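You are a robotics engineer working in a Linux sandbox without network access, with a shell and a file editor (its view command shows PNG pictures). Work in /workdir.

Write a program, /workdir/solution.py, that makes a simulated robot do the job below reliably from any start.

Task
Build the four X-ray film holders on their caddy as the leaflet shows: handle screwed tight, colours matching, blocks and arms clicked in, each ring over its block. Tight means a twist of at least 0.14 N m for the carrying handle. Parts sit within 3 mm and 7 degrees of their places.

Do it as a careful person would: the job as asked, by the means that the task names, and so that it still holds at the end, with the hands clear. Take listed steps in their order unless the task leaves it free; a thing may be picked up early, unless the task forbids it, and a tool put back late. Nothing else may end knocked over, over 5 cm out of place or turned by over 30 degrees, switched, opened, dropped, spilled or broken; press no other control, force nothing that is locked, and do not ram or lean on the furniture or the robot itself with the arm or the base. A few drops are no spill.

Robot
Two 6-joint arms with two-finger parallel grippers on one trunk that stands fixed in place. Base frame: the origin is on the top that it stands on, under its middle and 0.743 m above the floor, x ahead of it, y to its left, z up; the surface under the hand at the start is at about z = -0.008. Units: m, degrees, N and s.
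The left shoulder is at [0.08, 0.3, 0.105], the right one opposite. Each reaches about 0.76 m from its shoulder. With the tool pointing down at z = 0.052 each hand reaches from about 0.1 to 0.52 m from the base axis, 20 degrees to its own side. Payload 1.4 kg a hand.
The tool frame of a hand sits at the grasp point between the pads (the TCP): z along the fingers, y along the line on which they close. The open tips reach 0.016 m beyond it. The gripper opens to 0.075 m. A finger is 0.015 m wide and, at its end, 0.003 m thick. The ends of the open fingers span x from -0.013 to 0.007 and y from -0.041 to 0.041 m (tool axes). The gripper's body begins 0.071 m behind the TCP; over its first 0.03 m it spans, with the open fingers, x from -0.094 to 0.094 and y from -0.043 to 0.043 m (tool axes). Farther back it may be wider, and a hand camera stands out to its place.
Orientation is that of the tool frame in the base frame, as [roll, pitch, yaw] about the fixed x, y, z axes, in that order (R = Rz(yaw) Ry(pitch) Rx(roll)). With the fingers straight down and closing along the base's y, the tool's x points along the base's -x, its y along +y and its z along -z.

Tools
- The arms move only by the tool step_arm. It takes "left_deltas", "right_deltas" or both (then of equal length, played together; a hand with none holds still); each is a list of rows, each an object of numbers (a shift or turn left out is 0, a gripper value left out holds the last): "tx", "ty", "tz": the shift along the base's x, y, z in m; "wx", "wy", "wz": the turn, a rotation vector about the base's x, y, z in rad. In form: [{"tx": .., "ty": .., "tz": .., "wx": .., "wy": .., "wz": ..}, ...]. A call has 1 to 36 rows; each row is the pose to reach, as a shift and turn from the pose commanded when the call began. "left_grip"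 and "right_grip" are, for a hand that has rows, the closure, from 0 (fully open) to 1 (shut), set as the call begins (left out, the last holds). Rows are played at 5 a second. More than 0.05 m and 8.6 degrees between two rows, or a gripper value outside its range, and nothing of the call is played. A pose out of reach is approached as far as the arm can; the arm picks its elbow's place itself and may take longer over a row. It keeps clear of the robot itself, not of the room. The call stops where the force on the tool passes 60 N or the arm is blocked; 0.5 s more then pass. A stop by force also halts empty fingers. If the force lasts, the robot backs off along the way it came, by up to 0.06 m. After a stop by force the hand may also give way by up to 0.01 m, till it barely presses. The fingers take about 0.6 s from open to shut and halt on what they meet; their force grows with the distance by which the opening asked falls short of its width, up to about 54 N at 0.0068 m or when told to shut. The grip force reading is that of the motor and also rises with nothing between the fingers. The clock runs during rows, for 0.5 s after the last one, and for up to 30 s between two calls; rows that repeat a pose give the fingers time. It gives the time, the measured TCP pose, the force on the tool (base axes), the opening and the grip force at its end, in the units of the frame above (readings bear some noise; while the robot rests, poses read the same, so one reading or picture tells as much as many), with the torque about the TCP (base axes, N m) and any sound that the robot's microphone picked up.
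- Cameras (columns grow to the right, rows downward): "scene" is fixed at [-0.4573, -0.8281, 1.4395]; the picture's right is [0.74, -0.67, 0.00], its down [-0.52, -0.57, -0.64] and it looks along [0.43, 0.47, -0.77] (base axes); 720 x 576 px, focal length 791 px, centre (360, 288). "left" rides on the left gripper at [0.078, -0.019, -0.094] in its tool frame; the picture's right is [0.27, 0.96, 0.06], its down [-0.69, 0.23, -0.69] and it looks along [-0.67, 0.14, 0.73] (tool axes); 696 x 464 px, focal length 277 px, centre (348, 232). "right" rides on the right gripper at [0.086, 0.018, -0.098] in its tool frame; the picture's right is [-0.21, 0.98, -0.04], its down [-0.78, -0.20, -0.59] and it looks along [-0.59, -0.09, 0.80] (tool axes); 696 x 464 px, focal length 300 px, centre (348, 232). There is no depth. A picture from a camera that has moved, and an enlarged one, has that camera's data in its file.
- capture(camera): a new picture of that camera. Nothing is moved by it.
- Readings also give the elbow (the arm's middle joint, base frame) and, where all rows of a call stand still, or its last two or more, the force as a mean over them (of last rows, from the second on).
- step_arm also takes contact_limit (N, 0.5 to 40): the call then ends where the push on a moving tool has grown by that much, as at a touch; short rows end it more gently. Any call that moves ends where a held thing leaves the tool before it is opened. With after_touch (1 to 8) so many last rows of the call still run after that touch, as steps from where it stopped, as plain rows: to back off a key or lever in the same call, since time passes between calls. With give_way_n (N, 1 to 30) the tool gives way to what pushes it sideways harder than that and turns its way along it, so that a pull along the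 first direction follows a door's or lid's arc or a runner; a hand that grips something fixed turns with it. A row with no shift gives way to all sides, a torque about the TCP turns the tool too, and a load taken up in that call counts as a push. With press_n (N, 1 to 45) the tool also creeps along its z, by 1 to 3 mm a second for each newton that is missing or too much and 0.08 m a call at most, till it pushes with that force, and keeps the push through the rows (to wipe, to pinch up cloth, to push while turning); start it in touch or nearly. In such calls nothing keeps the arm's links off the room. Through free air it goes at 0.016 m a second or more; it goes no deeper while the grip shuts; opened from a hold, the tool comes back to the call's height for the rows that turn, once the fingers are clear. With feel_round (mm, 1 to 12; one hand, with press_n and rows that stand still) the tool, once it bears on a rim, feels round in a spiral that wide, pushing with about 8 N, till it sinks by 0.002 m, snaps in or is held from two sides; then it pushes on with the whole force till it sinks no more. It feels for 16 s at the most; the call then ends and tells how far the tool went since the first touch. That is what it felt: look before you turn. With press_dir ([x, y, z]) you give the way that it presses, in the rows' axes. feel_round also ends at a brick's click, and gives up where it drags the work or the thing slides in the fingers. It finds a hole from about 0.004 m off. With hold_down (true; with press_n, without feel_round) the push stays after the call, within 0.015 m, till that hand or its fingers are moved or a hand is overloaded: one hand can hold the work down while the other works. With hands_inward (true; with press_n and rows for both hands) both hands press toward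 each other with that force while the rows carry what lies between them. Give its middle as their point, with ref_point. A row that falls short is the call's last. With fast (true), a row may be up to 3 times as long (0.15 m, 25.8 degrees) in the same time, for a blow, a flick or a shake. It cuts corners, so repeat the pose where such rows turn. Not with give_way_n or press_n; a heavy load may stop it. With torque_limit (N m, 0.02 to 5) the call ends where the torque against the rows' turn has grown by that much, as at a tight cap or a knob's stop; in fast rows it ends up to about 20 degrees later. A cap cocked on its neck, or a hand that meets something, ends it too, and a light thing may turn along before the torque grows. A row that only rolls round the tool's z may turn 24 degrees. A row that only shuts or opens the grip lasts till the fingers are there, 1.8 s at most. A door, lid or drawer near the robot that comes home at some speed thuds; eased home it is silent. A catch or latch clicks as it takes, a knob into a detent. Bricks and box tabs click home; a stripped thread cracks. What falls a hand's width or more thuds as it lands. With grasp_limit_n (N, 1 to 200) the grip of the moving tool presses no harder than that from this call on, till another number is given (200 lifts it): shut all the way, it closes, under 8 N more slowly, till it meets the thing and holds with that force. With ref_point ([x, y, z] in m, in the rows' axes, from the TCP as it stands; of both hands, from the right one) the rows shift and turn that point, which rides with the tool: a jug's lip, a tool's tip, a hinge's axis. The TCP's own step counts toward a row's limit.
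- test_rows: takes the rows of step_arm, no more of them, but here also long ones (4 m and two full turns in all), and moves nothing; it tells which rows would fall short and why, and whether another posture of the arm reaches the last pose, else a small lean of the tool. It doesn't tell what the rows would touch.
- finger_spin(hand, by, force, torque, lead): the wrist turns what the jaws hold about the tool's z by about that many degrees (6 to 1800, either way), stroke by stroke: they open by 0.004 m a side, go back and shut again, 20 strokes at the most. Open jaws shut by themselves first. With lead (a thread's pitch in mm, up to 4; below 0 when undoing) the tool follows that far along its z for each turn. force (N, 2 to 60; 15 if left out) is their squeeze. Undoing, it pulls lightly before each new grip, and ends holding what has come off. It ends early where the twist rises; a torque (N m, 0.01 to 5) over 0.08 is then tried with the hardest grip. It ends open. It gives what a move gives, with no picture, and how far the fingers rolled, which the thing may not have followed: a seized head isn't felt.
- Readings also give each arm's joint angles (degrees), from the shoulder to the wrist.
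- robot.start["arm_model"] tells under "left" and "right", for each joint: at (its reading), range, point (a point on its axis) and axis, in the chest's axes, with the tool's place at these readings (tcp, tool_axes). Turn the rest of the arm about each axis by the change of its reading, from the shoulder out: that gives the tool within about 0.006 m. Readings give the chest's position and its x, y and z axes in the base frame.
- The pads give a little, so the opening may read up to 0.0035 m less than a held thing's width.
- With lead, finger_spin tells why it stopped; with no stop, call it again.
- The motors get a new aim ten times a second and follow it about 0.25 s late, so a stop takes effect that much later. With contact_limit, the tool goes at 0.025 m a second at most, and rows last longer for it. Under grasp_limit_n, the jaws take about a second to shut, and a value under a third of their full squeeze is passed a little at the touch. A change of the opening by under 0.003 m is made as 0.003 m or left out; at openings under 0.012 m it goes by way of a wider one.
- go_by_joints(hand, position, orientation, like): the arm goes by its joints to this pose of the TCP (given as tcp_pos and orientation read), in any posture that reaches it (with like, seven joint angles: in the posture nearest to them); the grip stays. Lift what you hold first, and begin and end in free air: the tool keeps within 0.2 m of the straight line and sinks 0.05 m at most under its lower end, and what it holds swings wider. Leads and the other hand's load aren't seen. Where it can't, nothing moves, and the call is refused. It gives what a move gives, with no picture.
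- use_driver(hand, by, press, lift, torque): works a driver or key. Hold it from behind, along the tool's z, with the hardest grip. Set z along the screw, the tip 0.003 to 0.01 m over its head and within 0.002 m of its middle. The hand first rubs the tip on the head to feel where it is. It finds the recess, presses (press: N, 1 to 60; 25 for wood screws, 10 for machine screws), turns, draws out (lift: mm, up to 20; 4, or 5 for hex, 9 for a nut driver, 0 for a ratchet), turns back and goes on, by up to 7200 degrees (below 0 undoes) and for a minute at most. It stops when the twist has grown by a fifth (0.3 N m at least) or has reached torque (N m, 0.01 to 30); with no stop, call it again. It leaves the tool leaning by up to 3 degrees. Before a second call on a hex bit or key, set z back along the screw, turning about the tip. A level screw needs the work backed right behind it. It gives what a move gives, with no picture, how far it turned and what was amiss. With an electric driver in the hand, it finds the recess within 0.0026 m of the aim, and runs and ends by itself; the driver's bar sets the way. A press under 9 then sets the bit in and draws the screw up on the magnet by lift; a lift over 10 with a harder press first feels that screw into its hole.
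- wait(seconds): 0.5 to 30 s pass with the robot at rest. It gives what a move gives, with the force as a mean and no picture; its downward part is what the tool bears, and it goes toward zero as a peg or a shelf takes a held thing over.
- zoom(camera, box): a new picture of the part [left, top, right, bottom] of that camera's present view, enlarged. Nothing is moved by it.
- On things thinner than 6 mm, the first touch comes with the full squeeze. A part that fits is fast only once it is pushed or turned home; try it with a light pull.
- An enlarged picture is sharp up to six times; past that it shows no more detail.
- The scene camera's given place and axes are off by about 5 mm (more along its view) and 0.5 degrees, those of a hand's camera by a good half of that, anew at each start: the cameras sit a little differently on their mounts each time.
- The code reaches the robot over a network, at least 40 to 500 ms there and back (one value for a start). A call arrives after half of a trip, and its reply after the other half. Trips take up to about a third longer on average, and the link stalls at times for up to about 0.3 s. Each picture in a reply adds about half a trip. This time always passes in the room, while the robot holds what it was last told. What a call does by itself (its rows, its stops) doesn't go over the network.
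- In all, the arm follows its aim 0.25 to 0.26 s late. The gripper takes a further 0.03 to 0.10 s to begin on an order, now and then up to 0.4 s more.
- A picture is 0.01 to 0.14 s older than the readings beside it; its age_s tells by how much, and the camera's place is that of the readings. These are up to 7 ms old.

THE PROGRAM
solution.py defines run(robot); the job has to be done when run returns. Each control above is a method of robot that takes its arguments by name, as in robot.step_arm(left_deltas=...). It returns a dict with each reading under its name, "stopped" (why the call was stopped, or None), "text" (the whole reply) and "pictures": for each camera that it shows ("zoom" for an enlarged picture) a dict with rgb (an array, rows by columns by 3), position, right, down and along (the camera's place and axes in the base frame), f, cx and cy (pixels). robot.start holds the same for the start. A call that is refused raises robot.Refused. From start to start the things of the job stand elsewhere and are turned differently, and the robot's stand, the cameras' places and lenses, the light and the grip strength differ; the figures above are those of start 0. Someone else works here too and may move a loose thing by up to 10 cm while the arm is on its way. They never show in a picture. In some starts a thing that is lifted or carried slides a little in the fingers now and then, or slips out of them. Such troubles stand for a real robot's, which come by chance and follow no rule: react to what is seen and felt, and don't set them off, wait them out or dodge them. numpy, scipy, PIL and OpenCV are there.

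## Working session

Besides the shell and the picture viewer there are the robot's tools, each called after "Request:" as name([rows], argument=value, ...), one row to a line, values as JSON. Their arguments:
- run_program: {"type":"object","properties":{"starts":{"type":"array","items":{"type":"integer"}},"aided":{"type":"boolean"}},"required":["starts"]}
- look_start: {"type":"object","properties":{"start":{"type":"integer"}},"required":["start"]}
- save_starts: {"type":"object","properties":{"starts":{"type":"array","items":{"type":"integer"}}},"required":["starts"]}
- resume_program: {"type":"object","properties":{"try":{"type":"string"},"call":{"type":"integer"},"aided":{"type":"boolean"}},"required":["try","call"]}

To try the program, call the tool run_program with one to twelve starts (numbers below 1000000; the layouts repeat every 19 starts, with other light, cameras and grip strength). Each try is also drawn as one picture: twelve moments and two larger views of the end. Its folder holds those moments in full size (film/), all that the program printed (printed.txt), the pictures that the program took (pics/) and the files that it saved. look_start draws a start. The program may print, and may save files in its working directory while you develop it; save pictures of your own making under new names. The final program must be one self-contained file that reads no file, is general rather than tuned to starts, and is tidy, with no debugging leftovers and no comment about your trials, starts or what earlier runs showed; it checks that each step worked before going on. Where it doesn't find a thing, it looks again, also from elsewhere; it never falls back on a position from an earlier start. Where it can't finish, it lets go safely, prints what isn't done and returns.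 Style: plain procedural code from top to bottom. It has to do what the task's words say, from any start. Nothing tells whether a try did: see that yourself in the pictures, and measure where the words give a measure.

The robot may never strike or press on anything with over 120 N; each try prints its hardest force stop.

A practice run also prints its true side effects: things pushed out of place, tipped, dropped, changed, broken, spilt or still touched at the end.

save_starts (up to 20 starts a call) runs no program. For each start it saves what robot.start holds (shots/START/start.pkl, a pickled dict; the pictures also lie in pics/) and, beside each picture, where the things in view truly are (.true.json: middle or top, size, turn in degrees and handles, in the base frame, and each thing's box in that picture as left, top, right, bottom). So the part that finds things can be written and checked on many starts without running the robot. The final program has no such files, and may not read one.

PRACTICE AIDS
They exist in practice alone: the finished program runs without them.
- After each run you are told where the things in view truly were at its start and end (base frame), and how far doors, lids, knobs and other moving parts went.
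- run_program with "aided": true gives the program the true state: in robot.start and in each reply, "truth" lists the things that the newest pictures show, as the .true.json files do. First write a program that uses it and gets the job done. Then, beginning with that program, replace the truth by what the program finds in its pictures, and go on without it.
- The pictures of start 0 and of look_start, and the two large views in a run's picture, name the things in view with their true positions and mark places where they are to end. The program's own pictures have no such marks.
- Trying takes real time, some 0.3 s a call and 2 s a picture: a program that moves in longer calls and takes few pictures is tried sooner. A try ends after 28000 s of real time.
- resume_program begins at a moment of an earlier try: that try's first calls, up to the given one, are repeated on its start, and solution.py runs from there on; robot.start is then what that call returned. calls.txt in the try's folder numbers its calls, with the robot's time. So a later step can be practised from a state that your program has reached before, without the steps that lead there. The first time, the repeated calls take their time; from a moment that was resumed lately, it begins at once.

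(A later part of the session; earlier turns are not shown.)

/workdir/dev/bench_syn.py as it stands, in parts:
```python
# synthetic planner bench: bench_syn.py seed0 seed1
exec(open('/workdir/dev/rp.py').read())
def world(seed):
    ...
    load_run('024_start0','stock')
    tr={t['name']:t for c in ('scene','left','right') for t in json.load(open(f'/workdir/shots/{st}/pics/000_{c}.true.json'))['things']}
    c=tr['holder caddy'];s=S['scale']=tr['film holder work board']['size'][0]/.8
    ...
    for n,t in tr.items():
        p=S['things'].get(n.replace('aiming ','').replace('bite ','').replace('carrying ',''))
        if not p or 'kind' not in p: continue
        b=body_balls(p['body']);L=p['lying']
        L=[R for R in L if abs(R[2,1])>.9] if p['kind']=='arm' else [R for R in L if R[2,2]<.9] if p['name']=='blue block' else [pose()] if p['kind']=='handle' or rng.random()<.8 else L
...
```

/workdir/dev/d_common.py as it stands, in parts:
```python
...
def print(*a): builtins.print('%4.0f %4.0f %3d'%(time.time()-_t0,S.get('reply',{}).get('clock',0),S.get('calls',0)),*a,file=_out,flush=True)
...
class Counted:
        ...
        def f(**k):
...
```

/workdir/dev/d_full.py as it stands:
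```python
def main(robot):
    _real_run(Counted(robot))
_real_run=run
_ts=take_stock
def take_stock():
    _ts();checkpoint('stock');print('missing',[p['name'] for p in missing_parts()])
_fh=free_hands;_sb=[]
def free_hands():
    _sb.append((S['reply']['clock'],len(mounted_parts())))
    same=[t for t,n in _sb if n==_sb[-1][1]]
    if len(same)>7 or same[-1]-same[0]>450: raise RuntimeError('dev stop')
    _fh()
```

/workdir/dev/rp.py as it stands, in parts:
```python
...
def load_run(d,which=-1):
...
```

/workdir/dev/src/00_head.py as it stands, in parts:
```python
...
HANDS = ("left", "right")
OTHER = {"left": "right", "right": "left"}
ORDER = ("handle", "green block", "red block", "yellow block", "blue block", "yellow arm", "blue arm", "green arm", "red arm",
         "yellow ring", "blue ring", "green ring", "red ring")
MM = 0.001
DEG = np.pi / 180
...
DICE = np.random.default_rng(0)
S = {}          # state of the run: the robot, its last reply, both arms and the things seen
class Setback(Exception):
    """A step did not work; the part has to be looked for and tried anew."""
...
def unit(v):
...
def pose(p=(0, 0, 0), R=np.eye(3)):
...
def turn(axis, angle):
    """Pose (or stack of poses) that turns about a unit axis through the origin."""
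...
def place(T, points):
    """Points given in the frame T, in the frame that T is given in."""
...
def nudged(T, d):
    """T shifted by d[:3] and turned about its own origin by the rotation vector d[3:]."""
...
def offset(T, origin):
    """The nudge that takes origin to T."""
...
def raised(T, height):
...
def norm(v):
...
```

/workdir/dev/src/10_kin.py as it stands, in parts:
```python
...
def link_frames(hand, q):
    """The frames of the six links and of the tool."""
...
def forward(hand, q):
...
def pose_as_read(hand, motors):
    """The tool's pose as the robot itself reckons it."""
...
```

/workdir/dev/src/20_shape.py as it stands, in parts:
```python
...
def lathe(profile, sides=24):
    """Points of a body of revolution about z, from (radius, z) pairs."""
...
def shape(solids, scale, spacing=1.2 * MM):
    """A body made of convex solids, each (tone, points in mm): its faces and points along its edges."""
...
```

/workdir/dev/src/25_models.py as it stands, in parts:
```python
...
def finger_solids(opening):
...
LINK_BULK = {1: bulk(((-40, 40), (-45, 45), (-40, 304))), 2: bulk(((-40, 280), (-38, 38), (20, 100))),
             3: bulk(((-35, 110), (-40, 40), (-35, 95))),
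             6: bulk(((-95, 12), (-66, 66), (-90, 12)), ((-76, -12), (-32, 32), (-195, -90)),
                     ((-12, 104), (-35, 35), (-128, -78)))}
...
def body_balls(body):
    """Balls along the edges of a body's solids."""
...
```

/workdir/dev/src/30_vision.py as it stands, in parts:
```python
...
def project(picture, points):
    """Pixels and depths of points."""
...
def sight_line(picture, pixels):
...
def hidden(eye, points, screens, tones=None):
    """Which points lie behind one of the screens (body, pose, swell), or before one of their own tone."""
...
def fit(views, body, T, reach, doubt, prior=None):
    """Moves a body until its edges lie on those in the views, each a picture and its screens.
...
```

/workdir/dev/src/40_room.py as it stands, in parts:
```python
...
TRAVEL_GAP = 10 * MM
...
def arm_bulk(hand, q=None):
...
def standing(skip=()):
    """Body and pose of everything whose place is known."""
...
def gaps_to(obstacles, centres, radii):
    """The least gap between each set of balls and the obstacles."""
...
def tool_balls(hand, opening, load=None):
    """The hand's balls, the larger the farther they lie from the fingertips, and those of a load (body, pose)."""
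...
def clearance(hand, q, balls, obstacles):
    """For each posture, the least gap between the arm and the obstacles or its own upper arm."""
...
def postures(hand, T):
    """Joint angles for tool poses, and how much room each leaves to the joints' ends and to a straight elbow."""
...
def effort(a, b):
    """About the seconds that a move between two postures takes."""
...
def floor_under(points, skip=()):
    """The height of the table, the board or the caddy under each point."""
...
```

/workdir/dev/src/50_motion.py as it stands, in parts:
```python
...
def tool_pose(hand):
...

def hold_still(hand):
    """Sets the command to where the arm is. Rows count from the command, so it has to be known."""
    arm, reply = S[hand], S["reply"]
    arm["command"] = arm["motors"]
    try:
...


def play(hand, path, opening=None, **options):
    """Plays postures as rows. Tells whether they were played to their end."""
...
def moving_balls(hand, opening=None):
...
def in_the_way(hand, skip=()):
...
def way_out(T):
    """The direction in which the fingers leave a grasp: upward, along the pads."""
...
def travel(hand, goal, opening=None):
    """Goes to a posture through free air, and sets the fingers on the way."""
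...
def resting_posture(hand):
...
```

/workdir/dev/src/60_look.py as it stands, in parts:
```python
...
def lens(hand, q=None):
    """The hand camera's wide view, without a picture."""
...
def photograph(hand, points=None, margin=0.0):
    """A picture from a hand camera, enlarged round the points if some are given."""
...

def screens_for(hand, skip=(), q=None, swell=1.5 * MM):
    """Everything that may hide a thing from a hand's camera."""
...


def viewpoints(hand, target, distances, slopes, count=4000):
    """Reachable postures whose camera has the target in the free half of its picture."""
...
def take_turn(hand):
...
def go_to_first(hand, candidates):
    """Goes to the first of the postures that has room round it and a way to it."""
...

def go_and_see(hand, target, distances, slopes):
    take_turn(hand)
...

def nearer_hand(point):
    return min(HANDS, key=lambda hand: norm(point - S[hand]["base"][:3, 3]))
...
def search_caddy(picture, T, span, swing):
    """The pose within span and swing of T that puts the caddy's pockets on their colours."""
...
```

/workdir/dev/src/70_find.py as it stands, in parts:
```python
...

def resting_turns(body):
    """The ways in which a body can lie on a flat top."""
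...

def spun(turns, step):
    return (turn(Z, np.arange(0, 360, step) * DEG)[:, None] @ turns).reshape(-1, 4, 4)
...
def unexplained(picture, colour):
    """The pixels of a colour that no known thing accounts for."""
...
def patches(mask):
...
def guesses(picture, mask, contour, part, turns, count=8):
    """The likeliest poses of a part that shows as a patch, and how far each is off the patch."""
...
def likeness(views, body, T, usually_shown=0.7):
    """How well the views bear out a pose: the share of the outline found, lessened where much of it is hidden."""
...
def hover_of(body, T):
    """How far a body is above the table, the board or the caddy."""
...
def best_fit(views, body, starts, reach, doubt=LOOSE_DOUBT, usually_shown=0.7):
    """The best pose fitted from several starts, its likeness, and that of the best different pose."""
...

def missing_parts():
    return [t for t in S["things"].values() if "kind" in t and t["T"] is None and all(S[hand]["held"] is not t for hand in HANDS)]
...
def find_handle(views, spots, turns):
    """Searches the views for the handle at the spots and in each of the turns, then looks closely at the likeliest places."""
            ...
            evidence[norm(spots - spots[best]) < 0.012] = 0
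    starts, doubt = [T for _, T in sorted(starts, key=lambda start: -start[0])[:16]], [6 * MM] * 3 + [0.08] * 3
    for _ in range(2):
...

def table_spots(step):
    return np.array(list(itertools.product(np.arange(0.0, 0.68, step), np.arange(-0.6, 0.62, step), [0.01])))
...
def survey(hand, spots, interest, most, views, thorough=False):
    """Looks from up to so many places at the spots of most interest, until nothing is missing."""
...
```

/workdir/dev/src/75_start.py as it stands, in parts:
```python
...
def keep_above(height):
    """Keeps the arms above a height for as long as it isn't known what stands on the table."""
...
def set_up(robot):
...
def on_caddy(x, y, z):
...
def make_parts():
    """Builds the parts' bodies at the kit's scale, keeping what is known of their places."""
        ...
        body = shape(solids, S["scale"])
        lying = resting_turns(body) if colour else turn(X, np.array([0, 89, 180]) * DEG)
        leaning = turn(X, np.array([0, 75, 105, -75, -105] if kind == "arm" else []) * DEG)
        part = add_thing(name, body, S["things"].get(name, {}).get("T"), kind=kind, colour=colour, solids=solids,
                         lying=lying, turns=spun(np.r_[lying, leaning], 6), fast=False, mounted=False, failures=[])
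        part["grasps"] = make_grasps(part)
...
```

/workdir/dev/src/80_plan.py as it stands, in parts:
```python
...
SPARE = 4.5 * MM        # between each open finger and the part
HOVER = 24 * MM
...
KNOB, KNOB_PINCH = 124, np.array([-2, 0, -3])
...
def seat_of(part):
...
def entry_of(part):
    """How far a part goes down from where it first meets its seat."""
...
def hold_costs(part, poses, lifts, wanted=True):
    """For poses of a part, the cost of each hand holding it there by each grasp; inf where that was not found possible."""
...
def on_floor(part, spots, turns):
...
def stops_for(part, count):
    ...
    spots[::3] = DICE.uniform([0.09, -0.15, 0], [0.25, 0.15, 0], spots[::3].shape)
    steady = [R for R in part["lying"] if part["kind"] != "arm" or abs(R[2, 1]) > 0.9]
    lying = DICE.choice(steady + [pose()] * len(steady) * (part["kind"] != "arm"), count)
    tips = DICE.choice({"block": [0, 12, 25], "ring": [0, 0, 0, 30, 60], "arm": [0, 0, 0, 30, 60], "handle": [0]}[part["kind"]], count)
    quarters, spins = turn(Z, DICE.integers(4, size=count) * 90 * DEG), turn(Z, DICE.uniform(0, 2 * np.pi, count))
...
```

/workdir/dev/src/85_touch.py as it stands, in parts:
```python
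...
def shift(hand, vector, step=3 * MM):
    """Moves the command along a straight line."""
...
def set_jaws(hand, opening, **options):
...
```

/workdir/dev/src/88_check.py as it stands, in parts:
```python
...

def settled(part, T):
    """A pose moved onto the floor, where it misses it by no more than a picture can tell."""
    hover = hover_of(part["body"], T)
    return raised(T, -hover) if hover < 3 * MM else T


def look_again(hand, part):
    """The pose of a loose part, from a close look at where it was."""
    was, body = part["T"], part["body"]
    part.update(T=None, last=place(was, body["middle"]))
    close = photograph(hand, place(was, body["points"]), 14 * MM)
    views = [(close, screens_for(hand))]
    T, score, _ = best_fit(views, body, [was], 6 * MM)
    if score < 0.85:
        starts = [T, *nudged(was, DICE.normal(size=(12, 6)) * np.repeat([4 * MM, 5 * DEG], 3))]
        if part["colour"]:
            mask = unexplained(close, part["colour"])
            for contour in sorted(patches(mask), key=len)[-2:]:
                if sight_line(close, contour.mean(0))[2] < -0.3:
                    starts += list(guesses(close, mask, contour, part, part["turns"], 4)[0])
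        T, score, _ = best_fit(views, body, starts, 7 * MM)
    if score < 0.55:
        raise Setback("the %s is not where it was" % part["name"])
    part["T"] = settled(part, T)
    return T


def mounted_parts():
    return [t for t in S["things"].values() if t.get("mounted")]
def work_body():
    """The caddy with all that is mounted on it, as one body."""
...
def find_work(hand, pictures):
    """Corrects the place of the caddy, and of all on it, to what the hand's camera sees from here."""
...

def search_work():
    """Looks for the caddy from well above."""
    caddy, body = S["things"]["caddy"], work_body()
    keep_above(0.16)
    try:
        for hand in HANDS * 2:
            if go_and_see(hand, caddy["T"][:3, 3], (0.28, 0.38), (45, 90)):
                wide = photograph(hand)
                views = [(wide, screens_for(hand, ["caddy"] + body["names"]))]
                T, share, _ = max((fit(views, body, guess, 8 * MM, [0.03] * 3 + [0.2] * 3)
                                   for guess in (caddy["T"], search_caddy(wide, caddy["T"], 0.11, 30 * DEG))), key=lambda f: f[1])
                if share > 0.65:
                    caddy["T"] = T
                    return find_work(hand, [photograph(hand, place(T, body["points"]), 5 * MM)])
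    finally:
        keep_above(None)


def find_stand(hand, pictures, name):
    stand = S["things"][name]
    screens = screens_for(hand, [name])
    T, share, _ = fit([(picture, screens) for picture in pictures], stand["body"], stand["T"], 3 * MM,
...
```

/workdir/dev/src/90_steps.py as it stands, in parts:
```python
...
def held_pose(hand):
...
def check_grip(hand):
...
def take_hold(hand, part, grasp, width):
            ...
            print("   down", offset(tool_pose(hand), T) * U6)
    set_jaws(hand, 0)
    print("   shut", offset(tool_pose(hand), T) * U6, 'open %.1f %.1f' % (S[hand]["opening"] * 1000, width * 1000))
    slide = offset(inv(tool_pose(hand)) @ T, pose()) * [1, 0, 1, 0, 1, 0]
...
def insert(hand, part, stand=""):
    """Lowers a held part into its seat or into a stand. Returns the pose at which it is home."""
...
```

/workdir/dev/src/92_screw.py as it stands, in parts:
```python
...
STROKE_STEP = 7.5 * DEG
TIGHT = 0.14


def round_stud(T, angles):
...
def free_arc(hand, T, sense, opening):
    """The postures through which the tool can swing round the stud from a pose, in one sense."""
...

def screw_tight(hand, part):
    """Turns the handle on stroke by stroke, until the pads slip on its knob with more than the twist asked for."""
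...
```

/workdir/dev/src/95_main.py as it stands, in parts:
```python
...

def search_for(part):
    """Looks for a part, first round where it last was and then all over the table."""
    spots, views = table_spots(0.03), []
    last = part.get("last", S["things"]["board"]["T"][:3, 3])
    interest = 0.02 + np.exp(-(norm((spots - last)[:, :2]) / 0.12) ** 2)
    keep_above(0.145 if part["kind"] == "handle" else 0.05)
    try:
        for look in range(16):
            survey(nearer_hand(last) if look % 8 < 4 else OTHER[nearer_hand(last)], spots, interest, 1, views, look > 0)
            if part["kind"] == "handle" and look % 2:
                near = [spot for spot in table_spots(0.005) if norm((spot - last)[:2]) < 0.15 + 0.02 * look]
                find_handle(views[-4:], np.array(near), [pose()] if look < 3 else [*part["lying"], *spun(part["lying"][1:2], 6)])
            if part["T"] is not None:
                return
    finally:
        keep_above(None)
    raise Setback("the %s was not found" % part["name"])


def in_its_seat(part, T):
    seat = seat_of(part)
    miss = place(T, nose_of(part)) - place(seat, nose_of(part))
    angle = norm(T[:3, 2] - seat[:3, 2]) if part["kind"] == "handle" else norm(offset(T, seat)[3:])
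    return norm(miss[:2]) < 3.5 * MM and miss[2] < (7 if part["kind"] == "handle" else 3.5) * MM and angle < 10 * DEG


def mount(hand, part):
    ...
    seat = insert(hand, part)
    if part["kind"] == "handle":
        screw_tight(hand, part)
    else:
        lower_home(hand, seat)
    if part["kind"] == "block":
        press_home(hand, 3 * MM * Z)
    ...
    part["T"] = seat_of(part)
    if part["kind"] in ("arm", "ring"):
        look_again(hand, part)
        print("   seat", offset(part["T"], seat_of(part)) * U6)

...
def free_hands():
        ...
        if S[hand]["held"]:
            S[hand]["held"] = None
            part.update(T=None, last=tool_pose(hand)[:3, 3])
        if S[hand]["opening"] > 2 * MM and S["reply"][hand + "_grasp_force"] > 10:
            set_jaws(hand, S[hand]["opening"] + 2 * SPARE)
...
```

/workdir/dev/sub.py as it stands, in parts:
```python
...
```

```bash
cd /workdir/dev; cat > /tmp/e1.py <<'EOF'
from sub import *
sub('src/50_motion.py','''            hold_still(hand)
            return False
    return True
''','''            S[OTHER[hand]].update(command=S[OTHER[hand]]["motors"], adrift=True)
            hold_still(hand)
            return False
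    return True
''')
cut('src/92_screw.py','def screw_tight',None,'''def withstands(hand, twist):
    """Turns on by a few degrees with the hardest grip. Tells whether the twist rose to the given one."""
    T = tool_pose(hand)
    for angle in np.array([2, 4, 6.5, 9]) * DEG:
        aim = led(hand, postures(hand, round_stud(T, np.array([0, -angle])))[0], SCREW_PUSH)[0]
        if np.isnan(aim).any() or not play(hand, [aim] * 3, 0, grasp_limit_n=200):
            break
        print("   twist", angle / DEG, S["reply"][hand + "_torque"][2], twist, offset(tool_pose(hand), T) * U6)
        if S["reply"][hand + "_torque"][2] > twist:
            return True
    return False


def screw_tight(hand, part):
    """Turns the handle on stroke by stroke, until it withstands well over the twist asked for."""
    T, wide = tool_pose(hand), part["width"] + 16 * MM
    idle, turned = [0.1], 0.0
    for _ in range(30):
        set_jaws(hand, 0, grasp_limit_n=36)
        check_grip(hand)
        q = free_arc(hand, T, -1, wide)
        friction = np.clip(np.median(idle), 0.08, 0.2)
        ran_free = len(q) < 2 or play(hand, led(hand, q, SCREW_PUSH), torque_limit=1.2 * TIGHT)
        steps = effort(q, S[hand]["q"]).argmin()
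        turned += steps * STROKE_STEP
        print("   stroke", steps, len(q) - 1, round(turned / DEG), S["reply"][hand + "_torque"][2], S["reply"][hand + "_wrist_force"], S[hand]["opening"])
        if ran_free and S["reply"][hand + "_torque"][2] < friction + 0.1:
            idle.append(S["reply"][hand + "_torque"][2])
        elif withstands(hand, friction + 1.8 * TIGHT):
            print("   tight", round(turned / DEG), friction, S["reply"][hand + "_torque"][2])
            return
        play(hand, [S[hand]["q"]] * 2, wide)
        T = pose(place(on_caddy(0, 0, KNOB), 1.5 * MM * Z), forward(hand, q[steps])[:3, :3]) @ pose(-KNOB_PINCH * MM)
        q = free_arc(hand, T, 1, wide)
        if len(q) < 3 or turned > 2600 * DEG:
            break
        play(hand, led(hand, q, 0))
        T = forward(hand, q[-1])
        if abs(T[2, 3] - tool_pose(hand)[2, 3]) > 2 * MM:
            shift(hand, (T[2, 3] - tool_pose(hand)[2, 3]) * Z)
    set_jaws(hand, wide, grasp_limit_n=200)
    raise Setback("the handle did not get tight")


''')
sub('src/92_screw.py','TIGHT = 0.14\n','TIGHT = 0.14         # N m\nSCREW_PUSH = 5       # N\n')

# looking
cut('src/60_look.py','def screens_for','def viewpoints','''def screens_standing(skip=()):
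    return [(body, T, 1.5 * MM) for body, T in standing(tuple(skip) + ("table", "board", "unknown", "leaflet"))]


def screens_for(hand, skip=(), q=None):
    """Everything that may hide a thing from a hand's camera."""
    frames = link_frames(hand, S[hand]["q"] if q is None else q)
    screens = screens_standing(skip)
    screens += [(body, T, 0.0) for body, T in arm_bulk(OTHER[hand]) + [(LINK_BULK[1], frames[1])]]
    screens.append((shape(finger_solids(S[hand]["opening"] / MM), 1.0, 1.0), frames[6], 1.2 * MM))
    held = S[hand]["held"]
    if held and held["name"] not in skip:
        screens.append((held["body"], frames[6] @ held["in_hand"], 1.0 * MM))
    return screens


''')
cut('src/60_look.py','def go_and_see','def nearer_hand','''def go_and_see(hand, points, distances, slopes, views=(), skip=()):
    """Goes to the handiest place with a free view of the points, from another side than the earlier views."""
    take_turn(hand)
    points = points[::len(points) // 40 + 1]
    target = (points.min(0) + points.max(0)) / 2
    q = viewpoints(hand, target, distances, slopes)
    q = q[clearance(hand, q, moving_balls(hand), in_the_way(hand)) > TRAVEL_GAP][:150]
    eyes, screens = lens(hand, q)["camera"][:, :3, 3], screens_standing(skip)
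    cost = effort(q, S[hand]["q"]) + [10 * hidden(eye, points, screens).mean() for eye in eyes]
    for picture, _ in views:
        cost += 6 * (unit(eyes - target) @ unit(picture["camera"][:3, 3] - target) > 0.85)
    return go_to_first(hand, q[np.argsort(cost)])


''')

# finding
sub('src/70_find.py','''def missing_parts():''','''def settled(part, T):
    """A pose moved onto the floor, where it misses it by no more than a picture can tell."""
    hover = hover_of(part["body"], T)
    return raised(T, -hover) if hover < 3 * MM else T


def scattered(T, count):
    return [T, *nudged(T, DICE.normal(size=(count, 6)) * np.repeat([4 * MM, 5 * DEG], 3))]


def inspect(part, T):
    """Looks from two sides whether a part lies at or near a pose, and notes its place if it does."""
    body, views = part["body"], []
    hand, distance = nearer_hand(T[:3, 3]), 0.11 + 1.3 * body["radius"]
    for count in (8, 3):
        points = place(T, body["points"])
        if not go_and_see(hand, points, (distance, 1.5 * distance), (40, 80 if part["colour"] else 65), views):
            return
        views.insert(0, (photograph(hand, points, 14 * MM), screens_for(hand)))
        T, score, _ = best_fit(views, body, scattered(T, count), 6 * MM)
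        if min(score, likeness(views[:1], body, T, 0.3)) < 0.6:
            return
    part["T"] = settled(part, T)


def missing_parts():''')
cut('src/70_find.py','    starts, doubt = [T for _, T in sorted(starts','def table_spots','''    starts = [T for _, T in sorted(starts, key=lambda start: -start[0])[:16]]
    T, score, _ = best_fit(views, body, starts, 4 * MM, [6 * MM] * 3 + [0.08] * 3)
    if score > 0.45:
        inspect(part, T)


''')
cut('src/88_check.py','def settled','def mounted_parts','''def lose(part):
    part.update(T=None, last=part["T"])


def look_again(hand, part, usually_shown=0.55):
    """The pose of a loose part, from a close look at where it was."""
    lose(part)
    was, body = part["last"], part["body"]
    close = photograph(hand, place(was, body["points"]), 14 * MM)
    views = [(close, screens_for(hand))]
    T, score, _ = best_fit(views, body, [was], 6 * MM, usually_shown=usually_shown)
    if score < 0.85:
        starts = [T, *scattered(was, 12)]
        if part["colour"]:
            mask = unexplained(close, part["colour"])
            for contour in sorted(patches(mask), key=len)[-2:]:
                if sight_line(close, contour.mean(0))[2] < -0.3:
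                    starts += list(guesses(close, mask, contour, part, part["turns"], 4)[0])
        T, score, _ = best_fit(views, body, starts, 7 * MM, usually_shown=usually_shown)
    if score < 0.55:
        raise Setback("the %s is not where it was" % part["name"])
    part["T"] = settled(part, T)
    return T


''')
cut('src/88_check.py','def search_work','def find_stand','''def search_work():
    """Looks for the caddy from well above."""
    caddy, body, views = S["things"]["caddy"], work_body(), []
    own = ["caddy"] + body["names"]
    keep_above(0.16)
    try:
        for hand in sorted(HANDS, key=lambda h: -effort(S[h]["q"], resting_posture(h))) * 2:
            if go_and_see(hand, caddy["T"][None, :3, 3], (0.28, 0.38), (45, 90), views, own):
                wide = photograph(hand)
                views.append((wide, screens_for(hand, own)))
                tries = [caddy["T"]] + [search_caddy(wide, caddy["T"], 0.11, swing * DEG) for swing in (30, 180)]
                T, share, _ = max((fit(views[-1:], body, T, 8 * MM, [0.03] * 3 + [0.2] * 3) for T in tries), key=lambda f: f[1])
                if share > 0.65:
                    caddy["T"] = T
                    return find_work(hand, [photograph(hand, place(T, body["points"]), 5 * MM)])
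    finally:
        keep_above(None)
    raise Setback("the caddy was not found")


''')
cut('src/95_main.py','def search_for','def in_its_seat','''def search_for(part):
    """Looks for a part: where it last was, in its seat if it was close to that, and then all over the table."""
    spots, views = table_spots(0.03), []
    likely = [part["last"]] if "last" in part else []
    last = place(likely[0], part["body"]["middle"]) if likely else S["things"]["board"]["T"][:3, 3]
    if likely and 4 * MM < norm((likely[0] - seat_of(part))[:3, 3]) < 0.1:
        likely = [seat_of(part)] + likely
    interest = 0.02 + np.exp(-(norm((spots - last)[:, :2]) / 0.12) ** 2)
    keep_above(0.145 if part["kind"] == "handle" else 0.05)
    try:
        for look in range(-len(likely), 16):
            if look < 0:
                inspect(part, likely[look])
            else:
                survey(nearer_hand(last) if look % 8 < 4 else OTHER[nearer_hand(last)], spots, interest, 1, views, look > 0)
            if part["kind"] == "handle" and look > 0 and look % 2:
                near = [spot for spot in table_spots(0.005) if norm((spot - last)[:2]) < 0.15 + 0.02 * look]
                find_handle(views[-4:], np.array(near), [pose()] if look < 3 else [*part["lying"], *spun(part["lying"][1:2], 6)])
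            if part["T"] is not None:
                return
    finally:
        keep_above(None)
    raise Setback("the %s was not found" % part["name"])


''')
sub('src/95_main.py','''    if part["kind"] in ("arm", "ring"):
        look_again(hand, part)
''','''    if part["kind"] == "handle":
        find_work(hand, [photograph(hand)])
    if part["kind"] in ("arm", "ring"):
        look_again(hand, part, 0.4)
''')
sub('src/95_main.py','''            S[hand]["held"] = None
            part.update(T=None, last=tool_pose(hand)[:3, 3])
''','''            part.update(T=None, last=held_pose(hand))
            S[hand]["held"] = None
''')
EOF
python3 /tmp/e1.py 2>&1 || PYTHONPATH=. python3 /tmp/e1.py; ./mk d_full.py; grep -n '"last"' src/*.py
```

```text
Traceback (most recent call last):
  File "/tmp/e1.py", line 1, in <module>
    from sub import *
ModuleNotFoundError: No module named 'sub'
src/88_check.py:10:    was, body = part["last"], part["body"]
src/95_main.py:6:    likely = [part["last"]] if "last" in part else []
```

```bash
cd /workdir/dev; export PYTHONPATH=.; python3 - <<'EOF'
from sub import *
sub('src/92_screw.py','''    set_jaws(hand, wide, grasp_limit_n=200)
''','')
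sub('src/90_steps.py','''    set_jaws(hand, 0)
''','''    set_jaws(hand, 0, grasp_limit_n=200)
''')
EOF
cat > why2.py <<'EOF'
# why2.py x SEED PART N : as why.py in a synthetic world
exec(open('/workdir/dev/bench_syn.py').read())
def why(p,N):
  np.set_printoptions(precision=1)
  print(p['name'],(p['T'][:3]*[100,100,100,1000]).round().tolist())
  for h in HANDS:
    G,W=p['grasps'][:2];T=p['T']@G;q,room=postures(h,T);ok=(room>-2*DEG)&(T[:,2,2]<0)&(np.abs(T[:,2,1])<.65)
    print(h,ok.sum())
    rows=[]
    for g in np.flatnonzero(ok):
        b=tool_balls(h,W[g]+2*SPARE)
        obs={n:[(t['body'],t['T'])] for n,t in S['things'].items() if t['T'] is not None};obs['other']=arm_bulk(OTHER[h],resting_posture(OTHER[h]));obs['self']=[]
        gs={n:clearance(h,q[g][None],b,o)[0]*1000 for n,o in obs.items()};n=min(gs,key=lambda n:(gs[n],n!='self'))
        r2=postures(h,pose(HOVER*way_out(T[g]))@T[g])[1]
        rows.append((gs[n],'w%.0f lean %.0f room %.0f %.0f gap %s %.1f'%(W[g]*1000,-np.arcsin(T[g,2,0])/DEG,room[g]/DEG,r2/DEG,n,gs[n]),(q[g]/DEG).round()))
    for r in sorted(rows,key=lambda r:-r[0])[:N]: print('  ',r[1],r[2])
if sys.argv[1]=='x':
  for seed in sys.argv[2].split(','):
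    world(int(seed))
    for n in ORDER:
        p=S['things'][n]
        if p['T'] is not None and np.isinf(hold_costs(p,p['T'][None],HOVER+entry_of(p)*(p['kind']=='arm'))).all(): why(p,int(sys.argv[3]))
        p['T']=seat_of(p)
EOF
python3 why2.py x 6,11,15,16 5; python3 -c "
exec(open('rp.py').read());load_run('024_start0','stock');print(S['left']['limits']/DEG,S['right']['limits']/DEG)"
```

```text
Traceback (most recent call last):
  File "/workdir/dev/why2.py", line 2, in <module>
    exec(open('/workdir/dev/bench_syn.py').read())
    ~~~~^^^^^^^^^^^^^^^^^^^^^^^^^^^^^^^^^^^^^^^^^^
  File "<string>", line 2, in <module>
  File "<string>", line 2, in <module>
  File "<string>", line 2, in <module>
  File "/workdir/dev/src/00_head.py", line 5, in <module>
    import cv2
ModuleNotFoundError: No module named 'cv2'
Traceback (most recent call last):
  File "<string>", line 2, in <module>
    exec(open('rp.py').read());load_run('024_start0','stock');print(S['left']['limits']/DEG,S['right']['limits']/DEG)
    ~~~~^^^^^^^^^^^^^^^^^^^^^^
  File "<string>", line 2, in <module>
    exec(open('rp.py').read());load_run('024_start0','stock');print(S['left']['limits']/DEG,S['right']['limits']/DEG)
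    ^^^^^^^^^^^^^^^^^^^^^^^^^^^^^^^^^^^^^^^
  File "<string>", line 2, in <module>
    exec(open('rp.py').read());load_run('024_start0','stock');print(S['left']['limits']/DEG,S['right']['limits']/DEG)
                                                         ^^^^^^^^^^^^^^^^^^^^^^^^^^^^^^^^^^^^^^
  File "/workdir/dev/src/00_head.py", line 5, in <module>
    import cv2
ModuleNotFoundError: No module named 'cv2'
```

```bash
cd /workdir/dev; python3 why2.py x 6,11,15,16 5; python3 -c "
exec(open('rp.py').read());load_run('024_start0','stock');print(S['left']['limits']/DEG,S['right']['limits']/DEG)"
```

```text
red ring [[53.0, -32.0, -79.0, 443.0], [67.0, -41.0, 62.0, -354.0], [-52.0, -85.0, -0.0, 8.0]]
left 12
   w13 lean 52 room 10 13 gap green arm -27.7 [-59.  75. -51.  -4.   8. -37.]
   w13 lean 52 room 12 15 gap green arm -29.1 [-60.  75. -50.  -6.   9. -37.]
   w13 lean 52 room 8 12 gap green arm -30.9 [-60.  77. -53.  -4.   8. -37.]
   w13 lean 52 room 4 8 gap green arm -35.1 [-60.  79. -58.  -2.   8. -37.]
   w13 lean 56 room 20 23 gap table -36.5 [-61.  73. -42. -18.  14. -36.]
right 150
   w6 lean -22 room -1 -6 gap red ring -1.5 [-27.  52. -28.  88.  16.   6.]
   w6 lean 50 room 23 26 gap red ring -2.0 [-15.  -8.  62. -16. -10.  24.]
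   w6 lean 43 room 25 24 gap red ring -2.4 [  5.   6.  43.   8. -50.  10.]
   w13 lean 19 room 26 19 gap red ring -2.5 [  6.  37.  -2.  61. -38.  39.]
   w13 lean 31 room 29 29 gap red ring -2.5 [ 10.  28.  14.  41. -47.  33.]
yellow ring [[10.0, 98.0, 17.0, 466.0], [-2.0, -17.0, 99.0, -378.0], [100.0, -10.0, -0.0, 72.0]]
left 0
right 432
   w13 lean 22 room 2 -4 gap yellow ring 3.5 [ -7.  39. -26.  85. -22.  93.]
   w13 lean 0 room 5 -2 gap yellow ring 3.5 [-16.  39. -25.  82.  -1.  84.]
   w13 lean -0 room 5 -1 gap yellow ring 3.5 [ -4.  39. -25.  82.   0. -84.]
   w13 lean 30 room -1 -7 gap yellow ring 3.5 [ -3.  41. -28.  88. -29.  98.]
   w13 lean 22 room 1 -6 gap yellow ring 3.5 [ -6.  40. -27.  86. -22.  94.]
red ring [[-0.0, -100.0, -5.0, 235.0], [0.0, -5.0, 100.0, 308.0], [-100.0, 0.0, 0.0, 6.0]]
left 391
   w6 lean -52 room 10 5 gap red ring 2.1 [ 52.  20.  41.  74. -31. -28.]
   w6 lean -52 room 11 6 gap red ring 2.1 [ 42.  25.  31.  74. -38. -37.]
   w6 lean -60 room 8 2 gap red ring 2.1 [ 53.  27.  39.  77. -34. -23.]
   w6 lean -60 room 7 2 gap red ring 2.1 [ 43.  32.  29.  78. -41. -31.]
   w6 lean -45 room 13 7 gap red ring 1.8 [ 50.  12.  43.  72. -29. -34.]
right 69
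   w6 lean 60 room 52 49 gap red ring -2.5 [73. 43. -9. -2. 18. -9.]
   w6 lean 60 room 42 39 gap red ring -2.5 [ 67.  49. -19.   4.  23. -13.]
   w6 lean 60 room 49 47 gap red ring -3.4 [ 73.  45. -12.  -1.  18.  -9.]
   w6 lean 60 room 39 36 gap red ring -3.4 [ 67.  50. -22.   5.  23. -12.]
   w6 lean 53 room 37 33 gap red ring -3.7 [ 73.  47. -24.  16.  16. -11.]
blue block [[-50.0, 62.0, -61.0, 193.0], [39.0, 78.0, 48.0, 291.0], [77.0, 0.0, -64.0, 21.0]]
left 325
   w24 lean -13 room 24 18 gap self -5.7 [-16.  -3.  44.  61.   5.  22.]
   w24 lean -13 room 24 18 gap self -7.4 [-16.  -3.  45.  60.   5.  22.]
   w19 lean -28 room 19 13 gap self -8.3 [-17.   8.  43.  66.   9.  19.]
   w24 lean -13 room 23 17 gap self -8.5 [-16.  -4.  45.  61.   5.  22.]
   w19 lean -28 room 21 15 gap self -8.6 [-17.   9.  44.  64.   9.  19.]
right 55
   w24 lean 66 room 0 -57 gap table -31.8 [ 65.  72. -61.  51.  64. -59.]
   w19 lean -58 room 1 -3 gap red block -32.0 [ 64.  79. -60.  52.  57. 113.]
   w24 lean 66 room 1 -12 gap table -35.1 [ 65.  72. -60.  50.  64. -59.]
   w19 lean -58 room 2 -2 gap table -35.6 [ 64.  79. -59.  52.  57. 113.]
   w19 lean -58 room 2 -2 gap red block -36.2 [ 64.  79. -59.  52.  57. 113.]
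[[-125.  -88.  -62.  -88.  -75. -118.]
 [ 125.  118.   85.   88.   75.  118.]] [[-125.  -88.  -62.  -88.  -75. -118.]
 [ 125.  118.   85.   88.   75.  118.]]
```

```bash
cd /workdir/dev; cat > /tmp/t1.py <<'EOF'
exec(open('/workdir/dev/rp.py').read())
import collections
tl=collections.defaultdict(list);ds=[]
for st in range(19):
    if st==5: continue
    tr={t['name']:t for c in ('scene','left','right') for t in json.load(open(f'/workdir/shots/{st}/pics/000_{c}.true.json'))['things']}
    for n,t in tr.items():
        k=n.replace('aiming ','').replace('bite ','').replace('carrying ','')
        if k in ORDER:
            tl[k if 'block' in k else k.split()[-1]].append(round(t['tilt']))
            c=t['centre'];ds.append((round(np.hypot(c[0]-.08,abs(c[1])-.3),3),k,st,round(c[0],2),round(c[1],2)))
for k,v in tl.items(): print(k,sorted(collections.Counter(v).items()))
ds.sort();print(ds[:8]);print(ds[-6:]);print(min(d[3] for d in ds),max(d[3] for d in ds),max(abs(d[4]) for d in ds))
load_run('024_start0','stock');make_parts()
for n in ('blue block','green block','red ring','red arm'):
    p=S['things'][n];body=p['body']
    weights = [ConvexHull(c).volume * (3 if tone == "steel" else 1) for c, tone in zip(body["corners"], body["tones"])]
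    middle = np.average([c.mean(0) for c in body["corners"]], axis=0, weights=weights)
    out=[]
    for R in p['lying']:
        P=place(R,body['points']);m=place(R,middle);low=P[P[:,2]<P[:,2].min()+2e-4]
        eq=ConvexHull(low[:,:2],qhull_options='QJ').equations;marg=-(eq[:,:2]@m[:2]+eq[:,2]).max()
        out.append((round(np.arccos(R[2,2])/DEG),round(np.arctan2(marg,m[2]-P[:,2].min())/DEG)))
    print(n,out)
EOF
python3 /tmp/t1.py
```

```text
ring [(0, 46), (6, 1), (7, 6), (8, 5), (9, 7), (10, 6), (11, 1)]
handle [(0, 18)]
blue block [(79, 1), (80, 2), (83, 1), (96, 11), (99, 1), (113, 2)]
arm [(0, 2), (18, 1), (81, 1), (83, 5), (85, 1), (86, 3), (87, 2), (88, 5), (90, 42), (93, 1), (94, 1), (95, 1), (96, 2), (97, 4), (98, 1)]
yellow block [(0, 14), (12, 1), (15, 2), (20, 1)]
red block [(0, 13), (10, 1), (14, 2), (15, 1)]
green block [(0, 14), (15, 1), (18, 1)]
[(np.float64(0.092), 'blue block', 0, 0.17, 0.29), (np.float64(0.095), 'red block', 14, 0.16, 0.25), (np.float64(0.099), 'red block', 8, 0.15, 0.23), (np.float64(0.1), 'blue block', 17, 0.18, 0.31), (np.float64(0.102), 'red ring', 12, 0.18, 0.31), (np.float64(0.103), 'blue block', 3, 0.17, 0.26), (np.float64(0.109), 'blue block', 6, 0.18, 0.34), (np.float64(0.111), 'blue block', 4, 0.19, 0.33)]
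[(np.float64(0.454), 'green arm', 15, 0.51, -0.14), (np.float64(0.454), 'yellow block', 6, 0.53, -0.21), (np.float64(0.457), 'blue arm', 3, 0.54, 0.32), (np.float64(0.458), 'green arm', 2, 0.52, -0.17), (np.float64(0.461), 'blue arm', 18, 0.53, 0.21), (np.float64(0.486), 'yellow arm', 8, 0.54, -0.13)]
0.07 0.54 0.54
blue block [(124, 0), (124, 0), (0, 49), (96, 36), (96, 36), (99, 37), (180, 9), (129, 36)]
green block [(127, 0), (127, 0), (0, 57), (104, 35), (101, 33), (180, 7), (131, 38), (104, 35)]
red ring [(173, 44), (90, 6), (90, 8), (90, 8), (90, 1), (0, 82), (90, 1)]
red arm [(94, 18), (94, 18), (18, 4), (119, 16), (86, 12)]
```

```bash
cd /workdir/dev; python3 - <<'EOF'
from sub import *
cut('src/70_find.py','def resting_turns','def spun','''def resting_turns(body, sway):
    """The ways in which a body can lie on a flat top and be tipped by the sway without falling over."""
    weights = [ConvexHull(c).volume * (3 if tone == "steel" else 1) for c, tone in zip(body["corners"], body["tones"])]
    points = body["points"] - np.average([c.mean(0) for c in body["corners"]], axis=0, weights=weights)
    turns = []
    for face in ConvexHull(points).equations:
        R = pose(R=Rotation.align_vectors([-Z], [face[:3]])[0].as_matrix())
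        feet = place(R, points[points @ face[:3] + face[3] > -0.2 * MM])
        steady = ConvexHull(feet[:, :2], qhull_options="QJ").equations[:, 2].max() < np.tan(sway) * face[3]
        if steady and all(R[2] @ other[2] < 0.99 for other in turns):
            turns.append(R)
    return np.array(turns)


''')
sub('src/75_start.py','''        lying = resting_turns(body) if colour else turn(X, np.array([0, 89, 180]) * DEG)
''','''        lying = resting_turns(body, 2 * DEG) if colour else turn(X, np.array([0, 89, 180]) * DEG)
        steady = resting_turns(body, 17 * DEG) if colour else lying
''')
sub('src/75_start.py','lying=lying, turns','steady=steady, turns')
sub('src/80_plan.py','''    steady = [R for R in part["lying"] if part["kind"] != "arm" or abs(R[2, 1]) > 0.9]
    lying = DICE.choice(steady + [pose()] * len(steady) * (part["kind"] != "arm"), count)
''','''    lying = DICE.choice([*part["steady"]] + [pose()] * len(part["steady"]) * (part["kind"] != "arm"), count)
''')
sub('src/95_main.py','''[*part["lying"], *spun(part["lying"][1:2], 6)]''','''[*part["steady"], *spun(part["steady"][1:2], 6)]''')
sub('bench_syn.py',"L=p['lying']","L=p['steady']")
EOF
cat > /tmp/t2.py <<'EOF'
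import sys;sys.argv=['','x']
exec(open('/workdir/dev/bench_syn.py').read())
world(0)
for n in ORDER: S['things'][n]['T']=None
S['things']['handle']['T']=seat_of(S['things']['handle'])
rng=np.random.default_rng(1)
def drop(p,xy,R):
    T=on_floor(p,np.array([[*xy,0]]),(turn(Z,rng.uniform(0,7))@R)[None])[0]
    return raised(T,max(0,(floor_under(place(T,p['body']['points']))-place(T,p['body']['points'])[:,2]).max()))
for n in ('blue block','red block','red ring','red arm'):
    p=S['things'][n];b=body_balls(p['body'])
    for R in p['steady']:
        row=[]
        for d in (0.085,0.10,0.115,0.13,0.16):
            bad=tot=0
            for k in range(200):
                a=rng.uniform(-1.2,1.2);T=drop(p,S['left']['base'][:2,3]+d*np.array([np.cos(a),np.sin(a)]),R)
                if gaps_to(standing(['table','board']),place(T,b[:,:3])[None],b[:,3])[0]<.004: continue
                tot+=1;bad+=np.isinf(hold_costs(p,T[None],HOVER+entry_of(p)*(p['kind']=='arm'))).all()
                if tot==20: break
            row.append('%d/%d'%(bad,tot))
        print(n,round(np.arccos(R[2,2])/DEG),row,flush=True)
EOF
time python3 /tmp/t2.py
```

```text
blue block 0 ['10/20', '3/20', '0/20', '0/20', '0/20']
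blue block 96 ['18/20', '4/20', '0/20', '0/20', '0/20']
blue block 96 ['16/20', '10/20', '3/20', '0/20', '0/20']
blue block 99 ['17/20', '9/20', '1/20', '0/20', '0/20']
blue block 129 ['15/20', '14/20', '3/20', '2/20', '0/20']
red block 0 ['20/20', '4/20', '0/20', '0/20', '0/20']
red block 95 ['20/20', '14/20', '1/20', '0/20', '0/20']
red block 115 ['15/20', '7/20', '0/20', '1/20', '0/20']
red block 127 ['16/20', '12/20', '4/20', '1/20', '0/20']
red block 115 ['13/20', '8/20', '3/20', '0/20', '0/20']
red ring 173 ['0/0', '17/20', '8/20', '7/20', '4/20']
red ring 0 ['0/0', '11/20', '1/20', '0/20', '0/20']
red arm 94 ['2/6', '0/20', '3/20', '1/20', '0/20']
red arm 94 ['7/16', '2/20', '3/20', '0/20', '0/20']
real	1m18.951s
user	1m13.357s
sys	0m5.586s
```

```bash
cd /workdir/dev; cat > d_probe.py <<'EOF'
def main(robot):
    robot=Counted(robot);set_up(robot)
    S['things']['caddy']['T']=pose([.33,.05,.015])
    keep_above(0.15)
    b=S['left']['base'][:3,3]
    travel('left',np.array([0,-5,30,55,0,0])*DEG)
    vs=[]
    for k in range(3):
        if go_and_see('right',np.array([b+[0,0,0.01]]),(0.3,0.45),(0,35),vs,['left foot']):
            p=photograph('right',b+np.array([[0,0,-.11],[0,0,.12]]),.03);vs.append((p,None))
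            pickle.dump((p['rgb'],p['camera'],p['f'],p['centre'],S['left']['q'],S['left']['base']),open('v%d.pkl'%k,'wb'))
    # self-collision probe
    for yaw in (0,90,-90):
      for tilt in (0,20,40):
        out=[]
        for d in (0.13,0.11,0.10,0.09,0.08,0.07,0.06):
            T=pose([b[0]+d,b[1],0.01])@turn(Y,(180+tilt)*DEG)@turn(Z,yaw*DEG)
            q,room=postures('left',T)
            row=offset(pose_as_read('left',q),pose_as_read('left',S['left']['command']))
            r=robot.r.test_rows(left_deltas=[dict(zip(("tx","ty","tz","wx","wy","wz"),row.tolist()))])
            bl=tool_balls('left',0.075)
            print(yaw,tilt,d,'room %.0f self %.0f foot %.0f'%(room/DEG,clearance('left',q[None],bl,[])[0]*1000,clearance('left',q[None],bl,[(S['things']['left foot']['body'],S['things']['left foot']['T'])])[0]*1000),r['text'][:150].replace('\n',' '))
EOF
./mk d_probe.py
```

```text
(no output)
```

Request:
run_program(starts=[0], aided=true)

```text
start 0: the program ran to its end; ended at 52 s after 78 calls; force stops 0; side effects: none; picture: runs/025_start0/film.png
truly, at the start (base frame, m): blue aiming ring middle [0.439, 0.355, 0.007], turned -138.0 degrees; yellow aiming ring middle [0.406, -0.342, 0.007], turned 7.0 degrees; red aiming ring middle [0.178, 0.389, 0.004], turned 93.0 degrees; green aiming ring middle [0.274, -0.374, 0.006], turned -88.0 degrees; carrying handle middle [0.375, 0.196, 0.064], turned 35.0 degrees; blue bite block middle [0.172, 0.293, 0.007], turned 154.0 degrees; blue aiming arm middle [0.472, 0.261, 0.004], turned 175.0 degrees; yellow bite block middle [0.319, -0.224, 0.015], turned -146.0 degrees; yellow aiming arm middle [0.487, -0.374, 0.004], turned 83.0 degrees; red bite block middle [0.27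, 0.284, 0.015], turned 26.0 degrees; red aiming arm middle [0.331, 0.423, 0.003], turned -143.0 degrees; green bite block middle [0.075, -0.144, 0.008], turned 168.0 degrees; green aiming arm middle [0.498, -0.241, 0.004], turned -176.0 degrees; holder caddy middle [0.341, 0.046, 0.013], turned -89.0 degrees; film holder work board middle [0.341, 0.019, 0.003], turned -89.0 degrees; leaflet middle [0.605, 0.036, 0.125], turned -88.0 degrees
truly, at the end (base frame, m): blue aiming ring middle [0.439, 0.355, 0.007], turned -138.0 degrees; yellow aiming ring middle [0.406, -0.342, 0.007], turned 7.0 degrees; red aiming ring middle [0.178, 0.389, 0.004], turned 93.0 degrees; green aiming ring middle [0.274, -0.374, 0.006], turned -88.0 degrees; carrying handle middle [0.375, 0.196, 0.064], turned 35.0 degrees; blue bite block middle [0.172, 0.293, 0.007], turned 154.0 degrees; blue aiming arm middle [0.472, 0.261, 0.004], turned 175.0 degrees; yellow bite block middle [0.319, -0.224, 0.015], turned -146.0 degrees; yellow aiming arm middle [0.487, -0.374, 0.004], turned 83.0 degrees; red bite block middle [0.27, 0.284, 0.015], turned 26.0 degrees; red aiming arm middle [0.331, 0.423, 0.003], turned -143.0 degrees; green bite block middle [0.075, -0.144, 0.008], turned 168.0 degrees; green aiming arm middle [0.498, -0.241, 0.004], turned -176.0 degrees; holder caddy middle [0.341, 0.046, 0.013], turned -89.0 degrees; film holder work board middle [0.341, 0.019, 0.003], turned -89.0 degrees; leaflet middle [0.605, 0.036, 0.125], turned -88.0 degrees
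```

```bash
cd /workdir/dev; cut -c14-170 ../runs/025_start0/log.txt | awk 'NR<=9 || /body|itself|clear|colli/' | head -40; cut -c14-400 ../runs/025_start0/log.txt | sed -E 's/^.*foot -?[0-9]+ //; s/[0-9.]+/N/g' | sort | uniq -c
cat > /tmp/t3.py <<'EOF'
exec(open('/workdir/dev/rp.py').read())
load_run('024_start0','stock')
ims=[]
for f in sorted(glob.glob('/workdir/runs/025_start0/v*.pkl')):
    rgb,cam,fo,c,q,base=pickle.load(open(f,'rb'));S['left']['base']=base
    p=dict(camera=cam,f=fo,centre=c);im=rgb[:,:,::-1].copy()
    t=S['things']['left foot']
    for cs in t['body']['corners']:
        cv2.polylines(im,[cv2.convexHull(project(p,place(t['T'],cs))[0].astype(np.int32))],True,(0,255,0),1)
    F=link_frames('left',q)[1]
    cv2.polylines(im,[cv2.convexHull(project(p,place(F,lathe([(.05,0),(.05,.264)])))[0].astype(np.int32))],True,(255,0,255),1)
    ims.append(im);print(cam[:3,3])
cv2.imwrite('/tmp/m.png',np.hstack(ims))
EOF
python3 /tmp/t3.py
```

```text
    sync left
    sync right
 0 0 0.13 room 30 self -38 foot -38 left hand would fall short: row 1 (row 1: the arm would meet the robot's body; short by 0.066 m and 9.0 degrees; no clear
 0 0 0.11 room 27 self -50 foot -50 left hand would fall short: row 1 (row 1: the arm would meet the robot's body; short by 0.089 m and 12.0 degrees; no clea
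 0 0 0.1 room 25 self -51 foot -56 left hand would fall short: row 1 (row 1: the arm would meet the robot's body; short by 0.098 m and 13.0 degrees; no clear
 0 0 0.09 room 24 self -49 foot -56 left hand would fall short: row 1 (row 1: the arm would meet the robot's body; short by 0.107 m and 14.0 degrees; no clea
 0 0 0.08 room 22 self -46 foot -56 left hand would fall short: row 1 (row 1: the arm would meet the robot's body; short by 0.115 m and 14.0 degrees; no clea
 0 0 0.07 room 21 self -49 foot -56 left hand would fall short: row 1 (row 1: the arm would meet the robot's body; short by 0.122 m and 15.0 degrees; no clea
 0 0 0.06 room 20 self -50 foot -50 left hand would fall short: row 1 (row 1: the arm would meet the robot's body; short by 0.129 m and 16.0 degrees; no clea
 0 20 0.11 room 28 self -23 foot -23 left hand would fall short: row 1 (row 1: the arm would meet the robot's body; short by 0.035 m and 6.0 degrees; no clea
 0 20 0.1 room 28 self -31 foot -31 left hand would fall short: row 1 (row 1: the arm would meet the robot's body; short by 0.049 m and 9.0 degrees; no clear
 0 20 0.09 room 27 self -38 foot -38 left hand would fall short: row 1 (row 1: the arm would meet the robot's body; short by 0.061 m and 11.0 degrees; no cle
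 0 20 0.08 room 27 self -45 foot -45 left hand would fall short: row 1 (row 1: the arm would meet the robot's body; short by 0.073 m and 13.0 degrees; no cle
 0 20 0.07 room 27 self -49 foot -49 left hand would fall short: row 1 (row 1: the arm would meet the robot's body; short by 0.084 m and 15.0 degrees; no cle
 0 20 0.06 room 27 self -51 foot -51 left hand would fall short: row 1 (row 1: the arm would meet the robot's body; short by 0.092 m and 16.0 degrees; no cle
 0 40 0.08 room 20 self -22 foot -22 left hand would fall short: row 1 (row 1: the arm would meet the robot's body; short by 0.019 m and 4.0 degrees; no clea
 0 40 0.07 room 21 self -29 foot -29 left hand would fall short: row 1 (row 1: the arm would meet the robot's body; short by 0.038 m and 9.0 degrees; no clea
 0 40 0.06 room 22 self -36 foot -36 left hand would fall short: row 1 (row 1: the arm would meet the robot's body; short by 0.06 m and 13.0 degrees; no clea
 90 0 0.11 room 22 self -52 foot -52 left hand would fall short: row 1 (row 1: the arm would meet the robot's body; short by 0.046 m and 14.0 degrees; no cle
 90 0 0.1 room 20 self -59 foot -59 left hand would fall short: row 1 (row 1: the arm would meet the robot's body; short by 0.064 m and 19.0 degrees; no clea
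 90 0 0.09 room 19 self -60 foot -60 left hand would fall short: row 1 (row 1: the arm would meet the robot's body; short by 0.077 m and 23.0 degrees; no cle
 90 0 0.08 room 18 self -53 foot -53 left hand would fall short: row 1 (row 1: the arm would meet the robot's body; short by 0.088 m and 25.0 degrees; no cle
 90 0 0.07 room 18 self -60 foot -60 left hand would fall short: row 1 (row 1: the arm would meet the robot's body; short by 0.098 m and 28.0 degrees; no cle
 90 0 0.06 room 17 self -62 foot -62 left hand would fall short: row 1 (row 1: the arm would meet the robot's body; short by 0.107 m and 30.0 degrees; no cle
 90 20 0.13 room 24 self 12 foot 12 left hand would fall short: row 1 (row 1: the arm would meet the other arm; short by 0.023 m and 7.0 degrees; no clear po
 90 20 0.11 room 23 self -15 foot -15 left hand would fall short: row 1 (row 1: the arm would meet the other arm; short by 0.034 m and 11.0 degrees; no clear
 90 20 0.1 room 23 self -28 foot -28 left hand would fall short: row 1 (row 1: the arm would meet the other arm; short by 0.041 m and 13.0 degrees; no clear 
 90 20 0.09 room 22 self -41 foot -41 left hand would fall short: row 1 (row 1: the arm would meet the other arm; short by 0.045 m and 14.0 degrees; no clear
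 90 20 0.08 room 22 self -52 foot -52 left hand would fall short: row 1 (row 1: the arm would meet the robot's body; short by 0.056 m and 17.0 degrees; no cl
 90 20 0.07 room 21 self -55 foot -55 left hand would fall short: row 1 (row 1: the arm would meet the robot's body; short by 0.071 m and 22.0 degrees; no cl
 90 20 0.06 room 20 self -57 foot -57 left hand would fall short: row 1 (row 1: the arm would meet the robot's body; short by 0.085 m and 25.0 degrees; no cl
 90 40 0.11 room 14 self 18 foot 18 left hand would fall short: row 1 (row 1: the arm would meet the other arm; short by 0.008 m and 3.0 degrees; no clear po
 90 40 0.1 room 14 self 6 foot 6 left hand would fall short: row 1 (row 1: the arm would meet the other arm; short by 0.01 m and 4.0 degrees; no clear postur
 90 40 0.09 room 15 self -6 foot -6 left hand would fall short: row 1 (row 1: the arm would meet the other arm; short by 0.013 m and 4.0 degrees; no clear po
 90 40 0.08 room 15 self -18 foot -18 left hand would fall short: row 1 (row 1: the arm would meet the other arm; short by 0.013 m and 4.0 degrees; no clear 
 90 40 0.07 room 16 self -31 foot -31 left hand would fall short: row 1 (row 1: the arm would meet the robot's body; short by 0.038 m and 12.0 degrees; no cl
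 90 40 0.06 room 16 self -43 foot -43 left hand would fall short: row 1 (row 1: the arm would meet the robot's body; short by 0.06 m and 20.0 degrees; no cle
 -90 0 0.11 room 22 self -52 foot -52 left hand would fall short: row 1 (row 1: the arm would meet the robot's body; short by 0.047 m and 10.0 degrees; no cl
 -90 0 0.1 room 20 self -59 foot -59 left hand would fall short: row 1 (row 1: the arm would meet the robot's body; short by 0.06 m and 13.0 degrees; no clea
 -90 0 0.09 room 19 self -60 foot -60 left hand would fall short: row 1 (row 1: the arm would meet the robot's body; short by 0.072 m and 15.0 degrees; no cl
      1     sync left
      1     sync right
     15 every row is in reach
      3 left hand would fall short: row N (row N: the arm would meet the other arm; short by N m and N degrees; no clear posture reaches the last pose 
      4 left hand would fall short: row N (row N: the arm would meet the other arm; short by N m and N degrees; no clear posture reaches the last pose f
      1 left hand would fall short: row N (row N: the arm would meet the other arm; short by N m and N degrees; no clear posture reaches the last pose fr
     30 left hand would fall short: row N (row N: the arm would meet the robot's body; short by N m and N degrees; no clear posture reaches the last po
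      9 left hand would fall short: row N (row N: the arm would meet the robot's body; short by N m and N degrees; no clear posture reaches the last pos
      1 left hand would fall short: row N (row N: the arm would meet the robot's body; short by N m and N degrees; no clear posture reaches the last pose
[ 0.17 -0.1   0.26]
[0.39 0.04 0.19]
[0.34 0.12 0.24]
```

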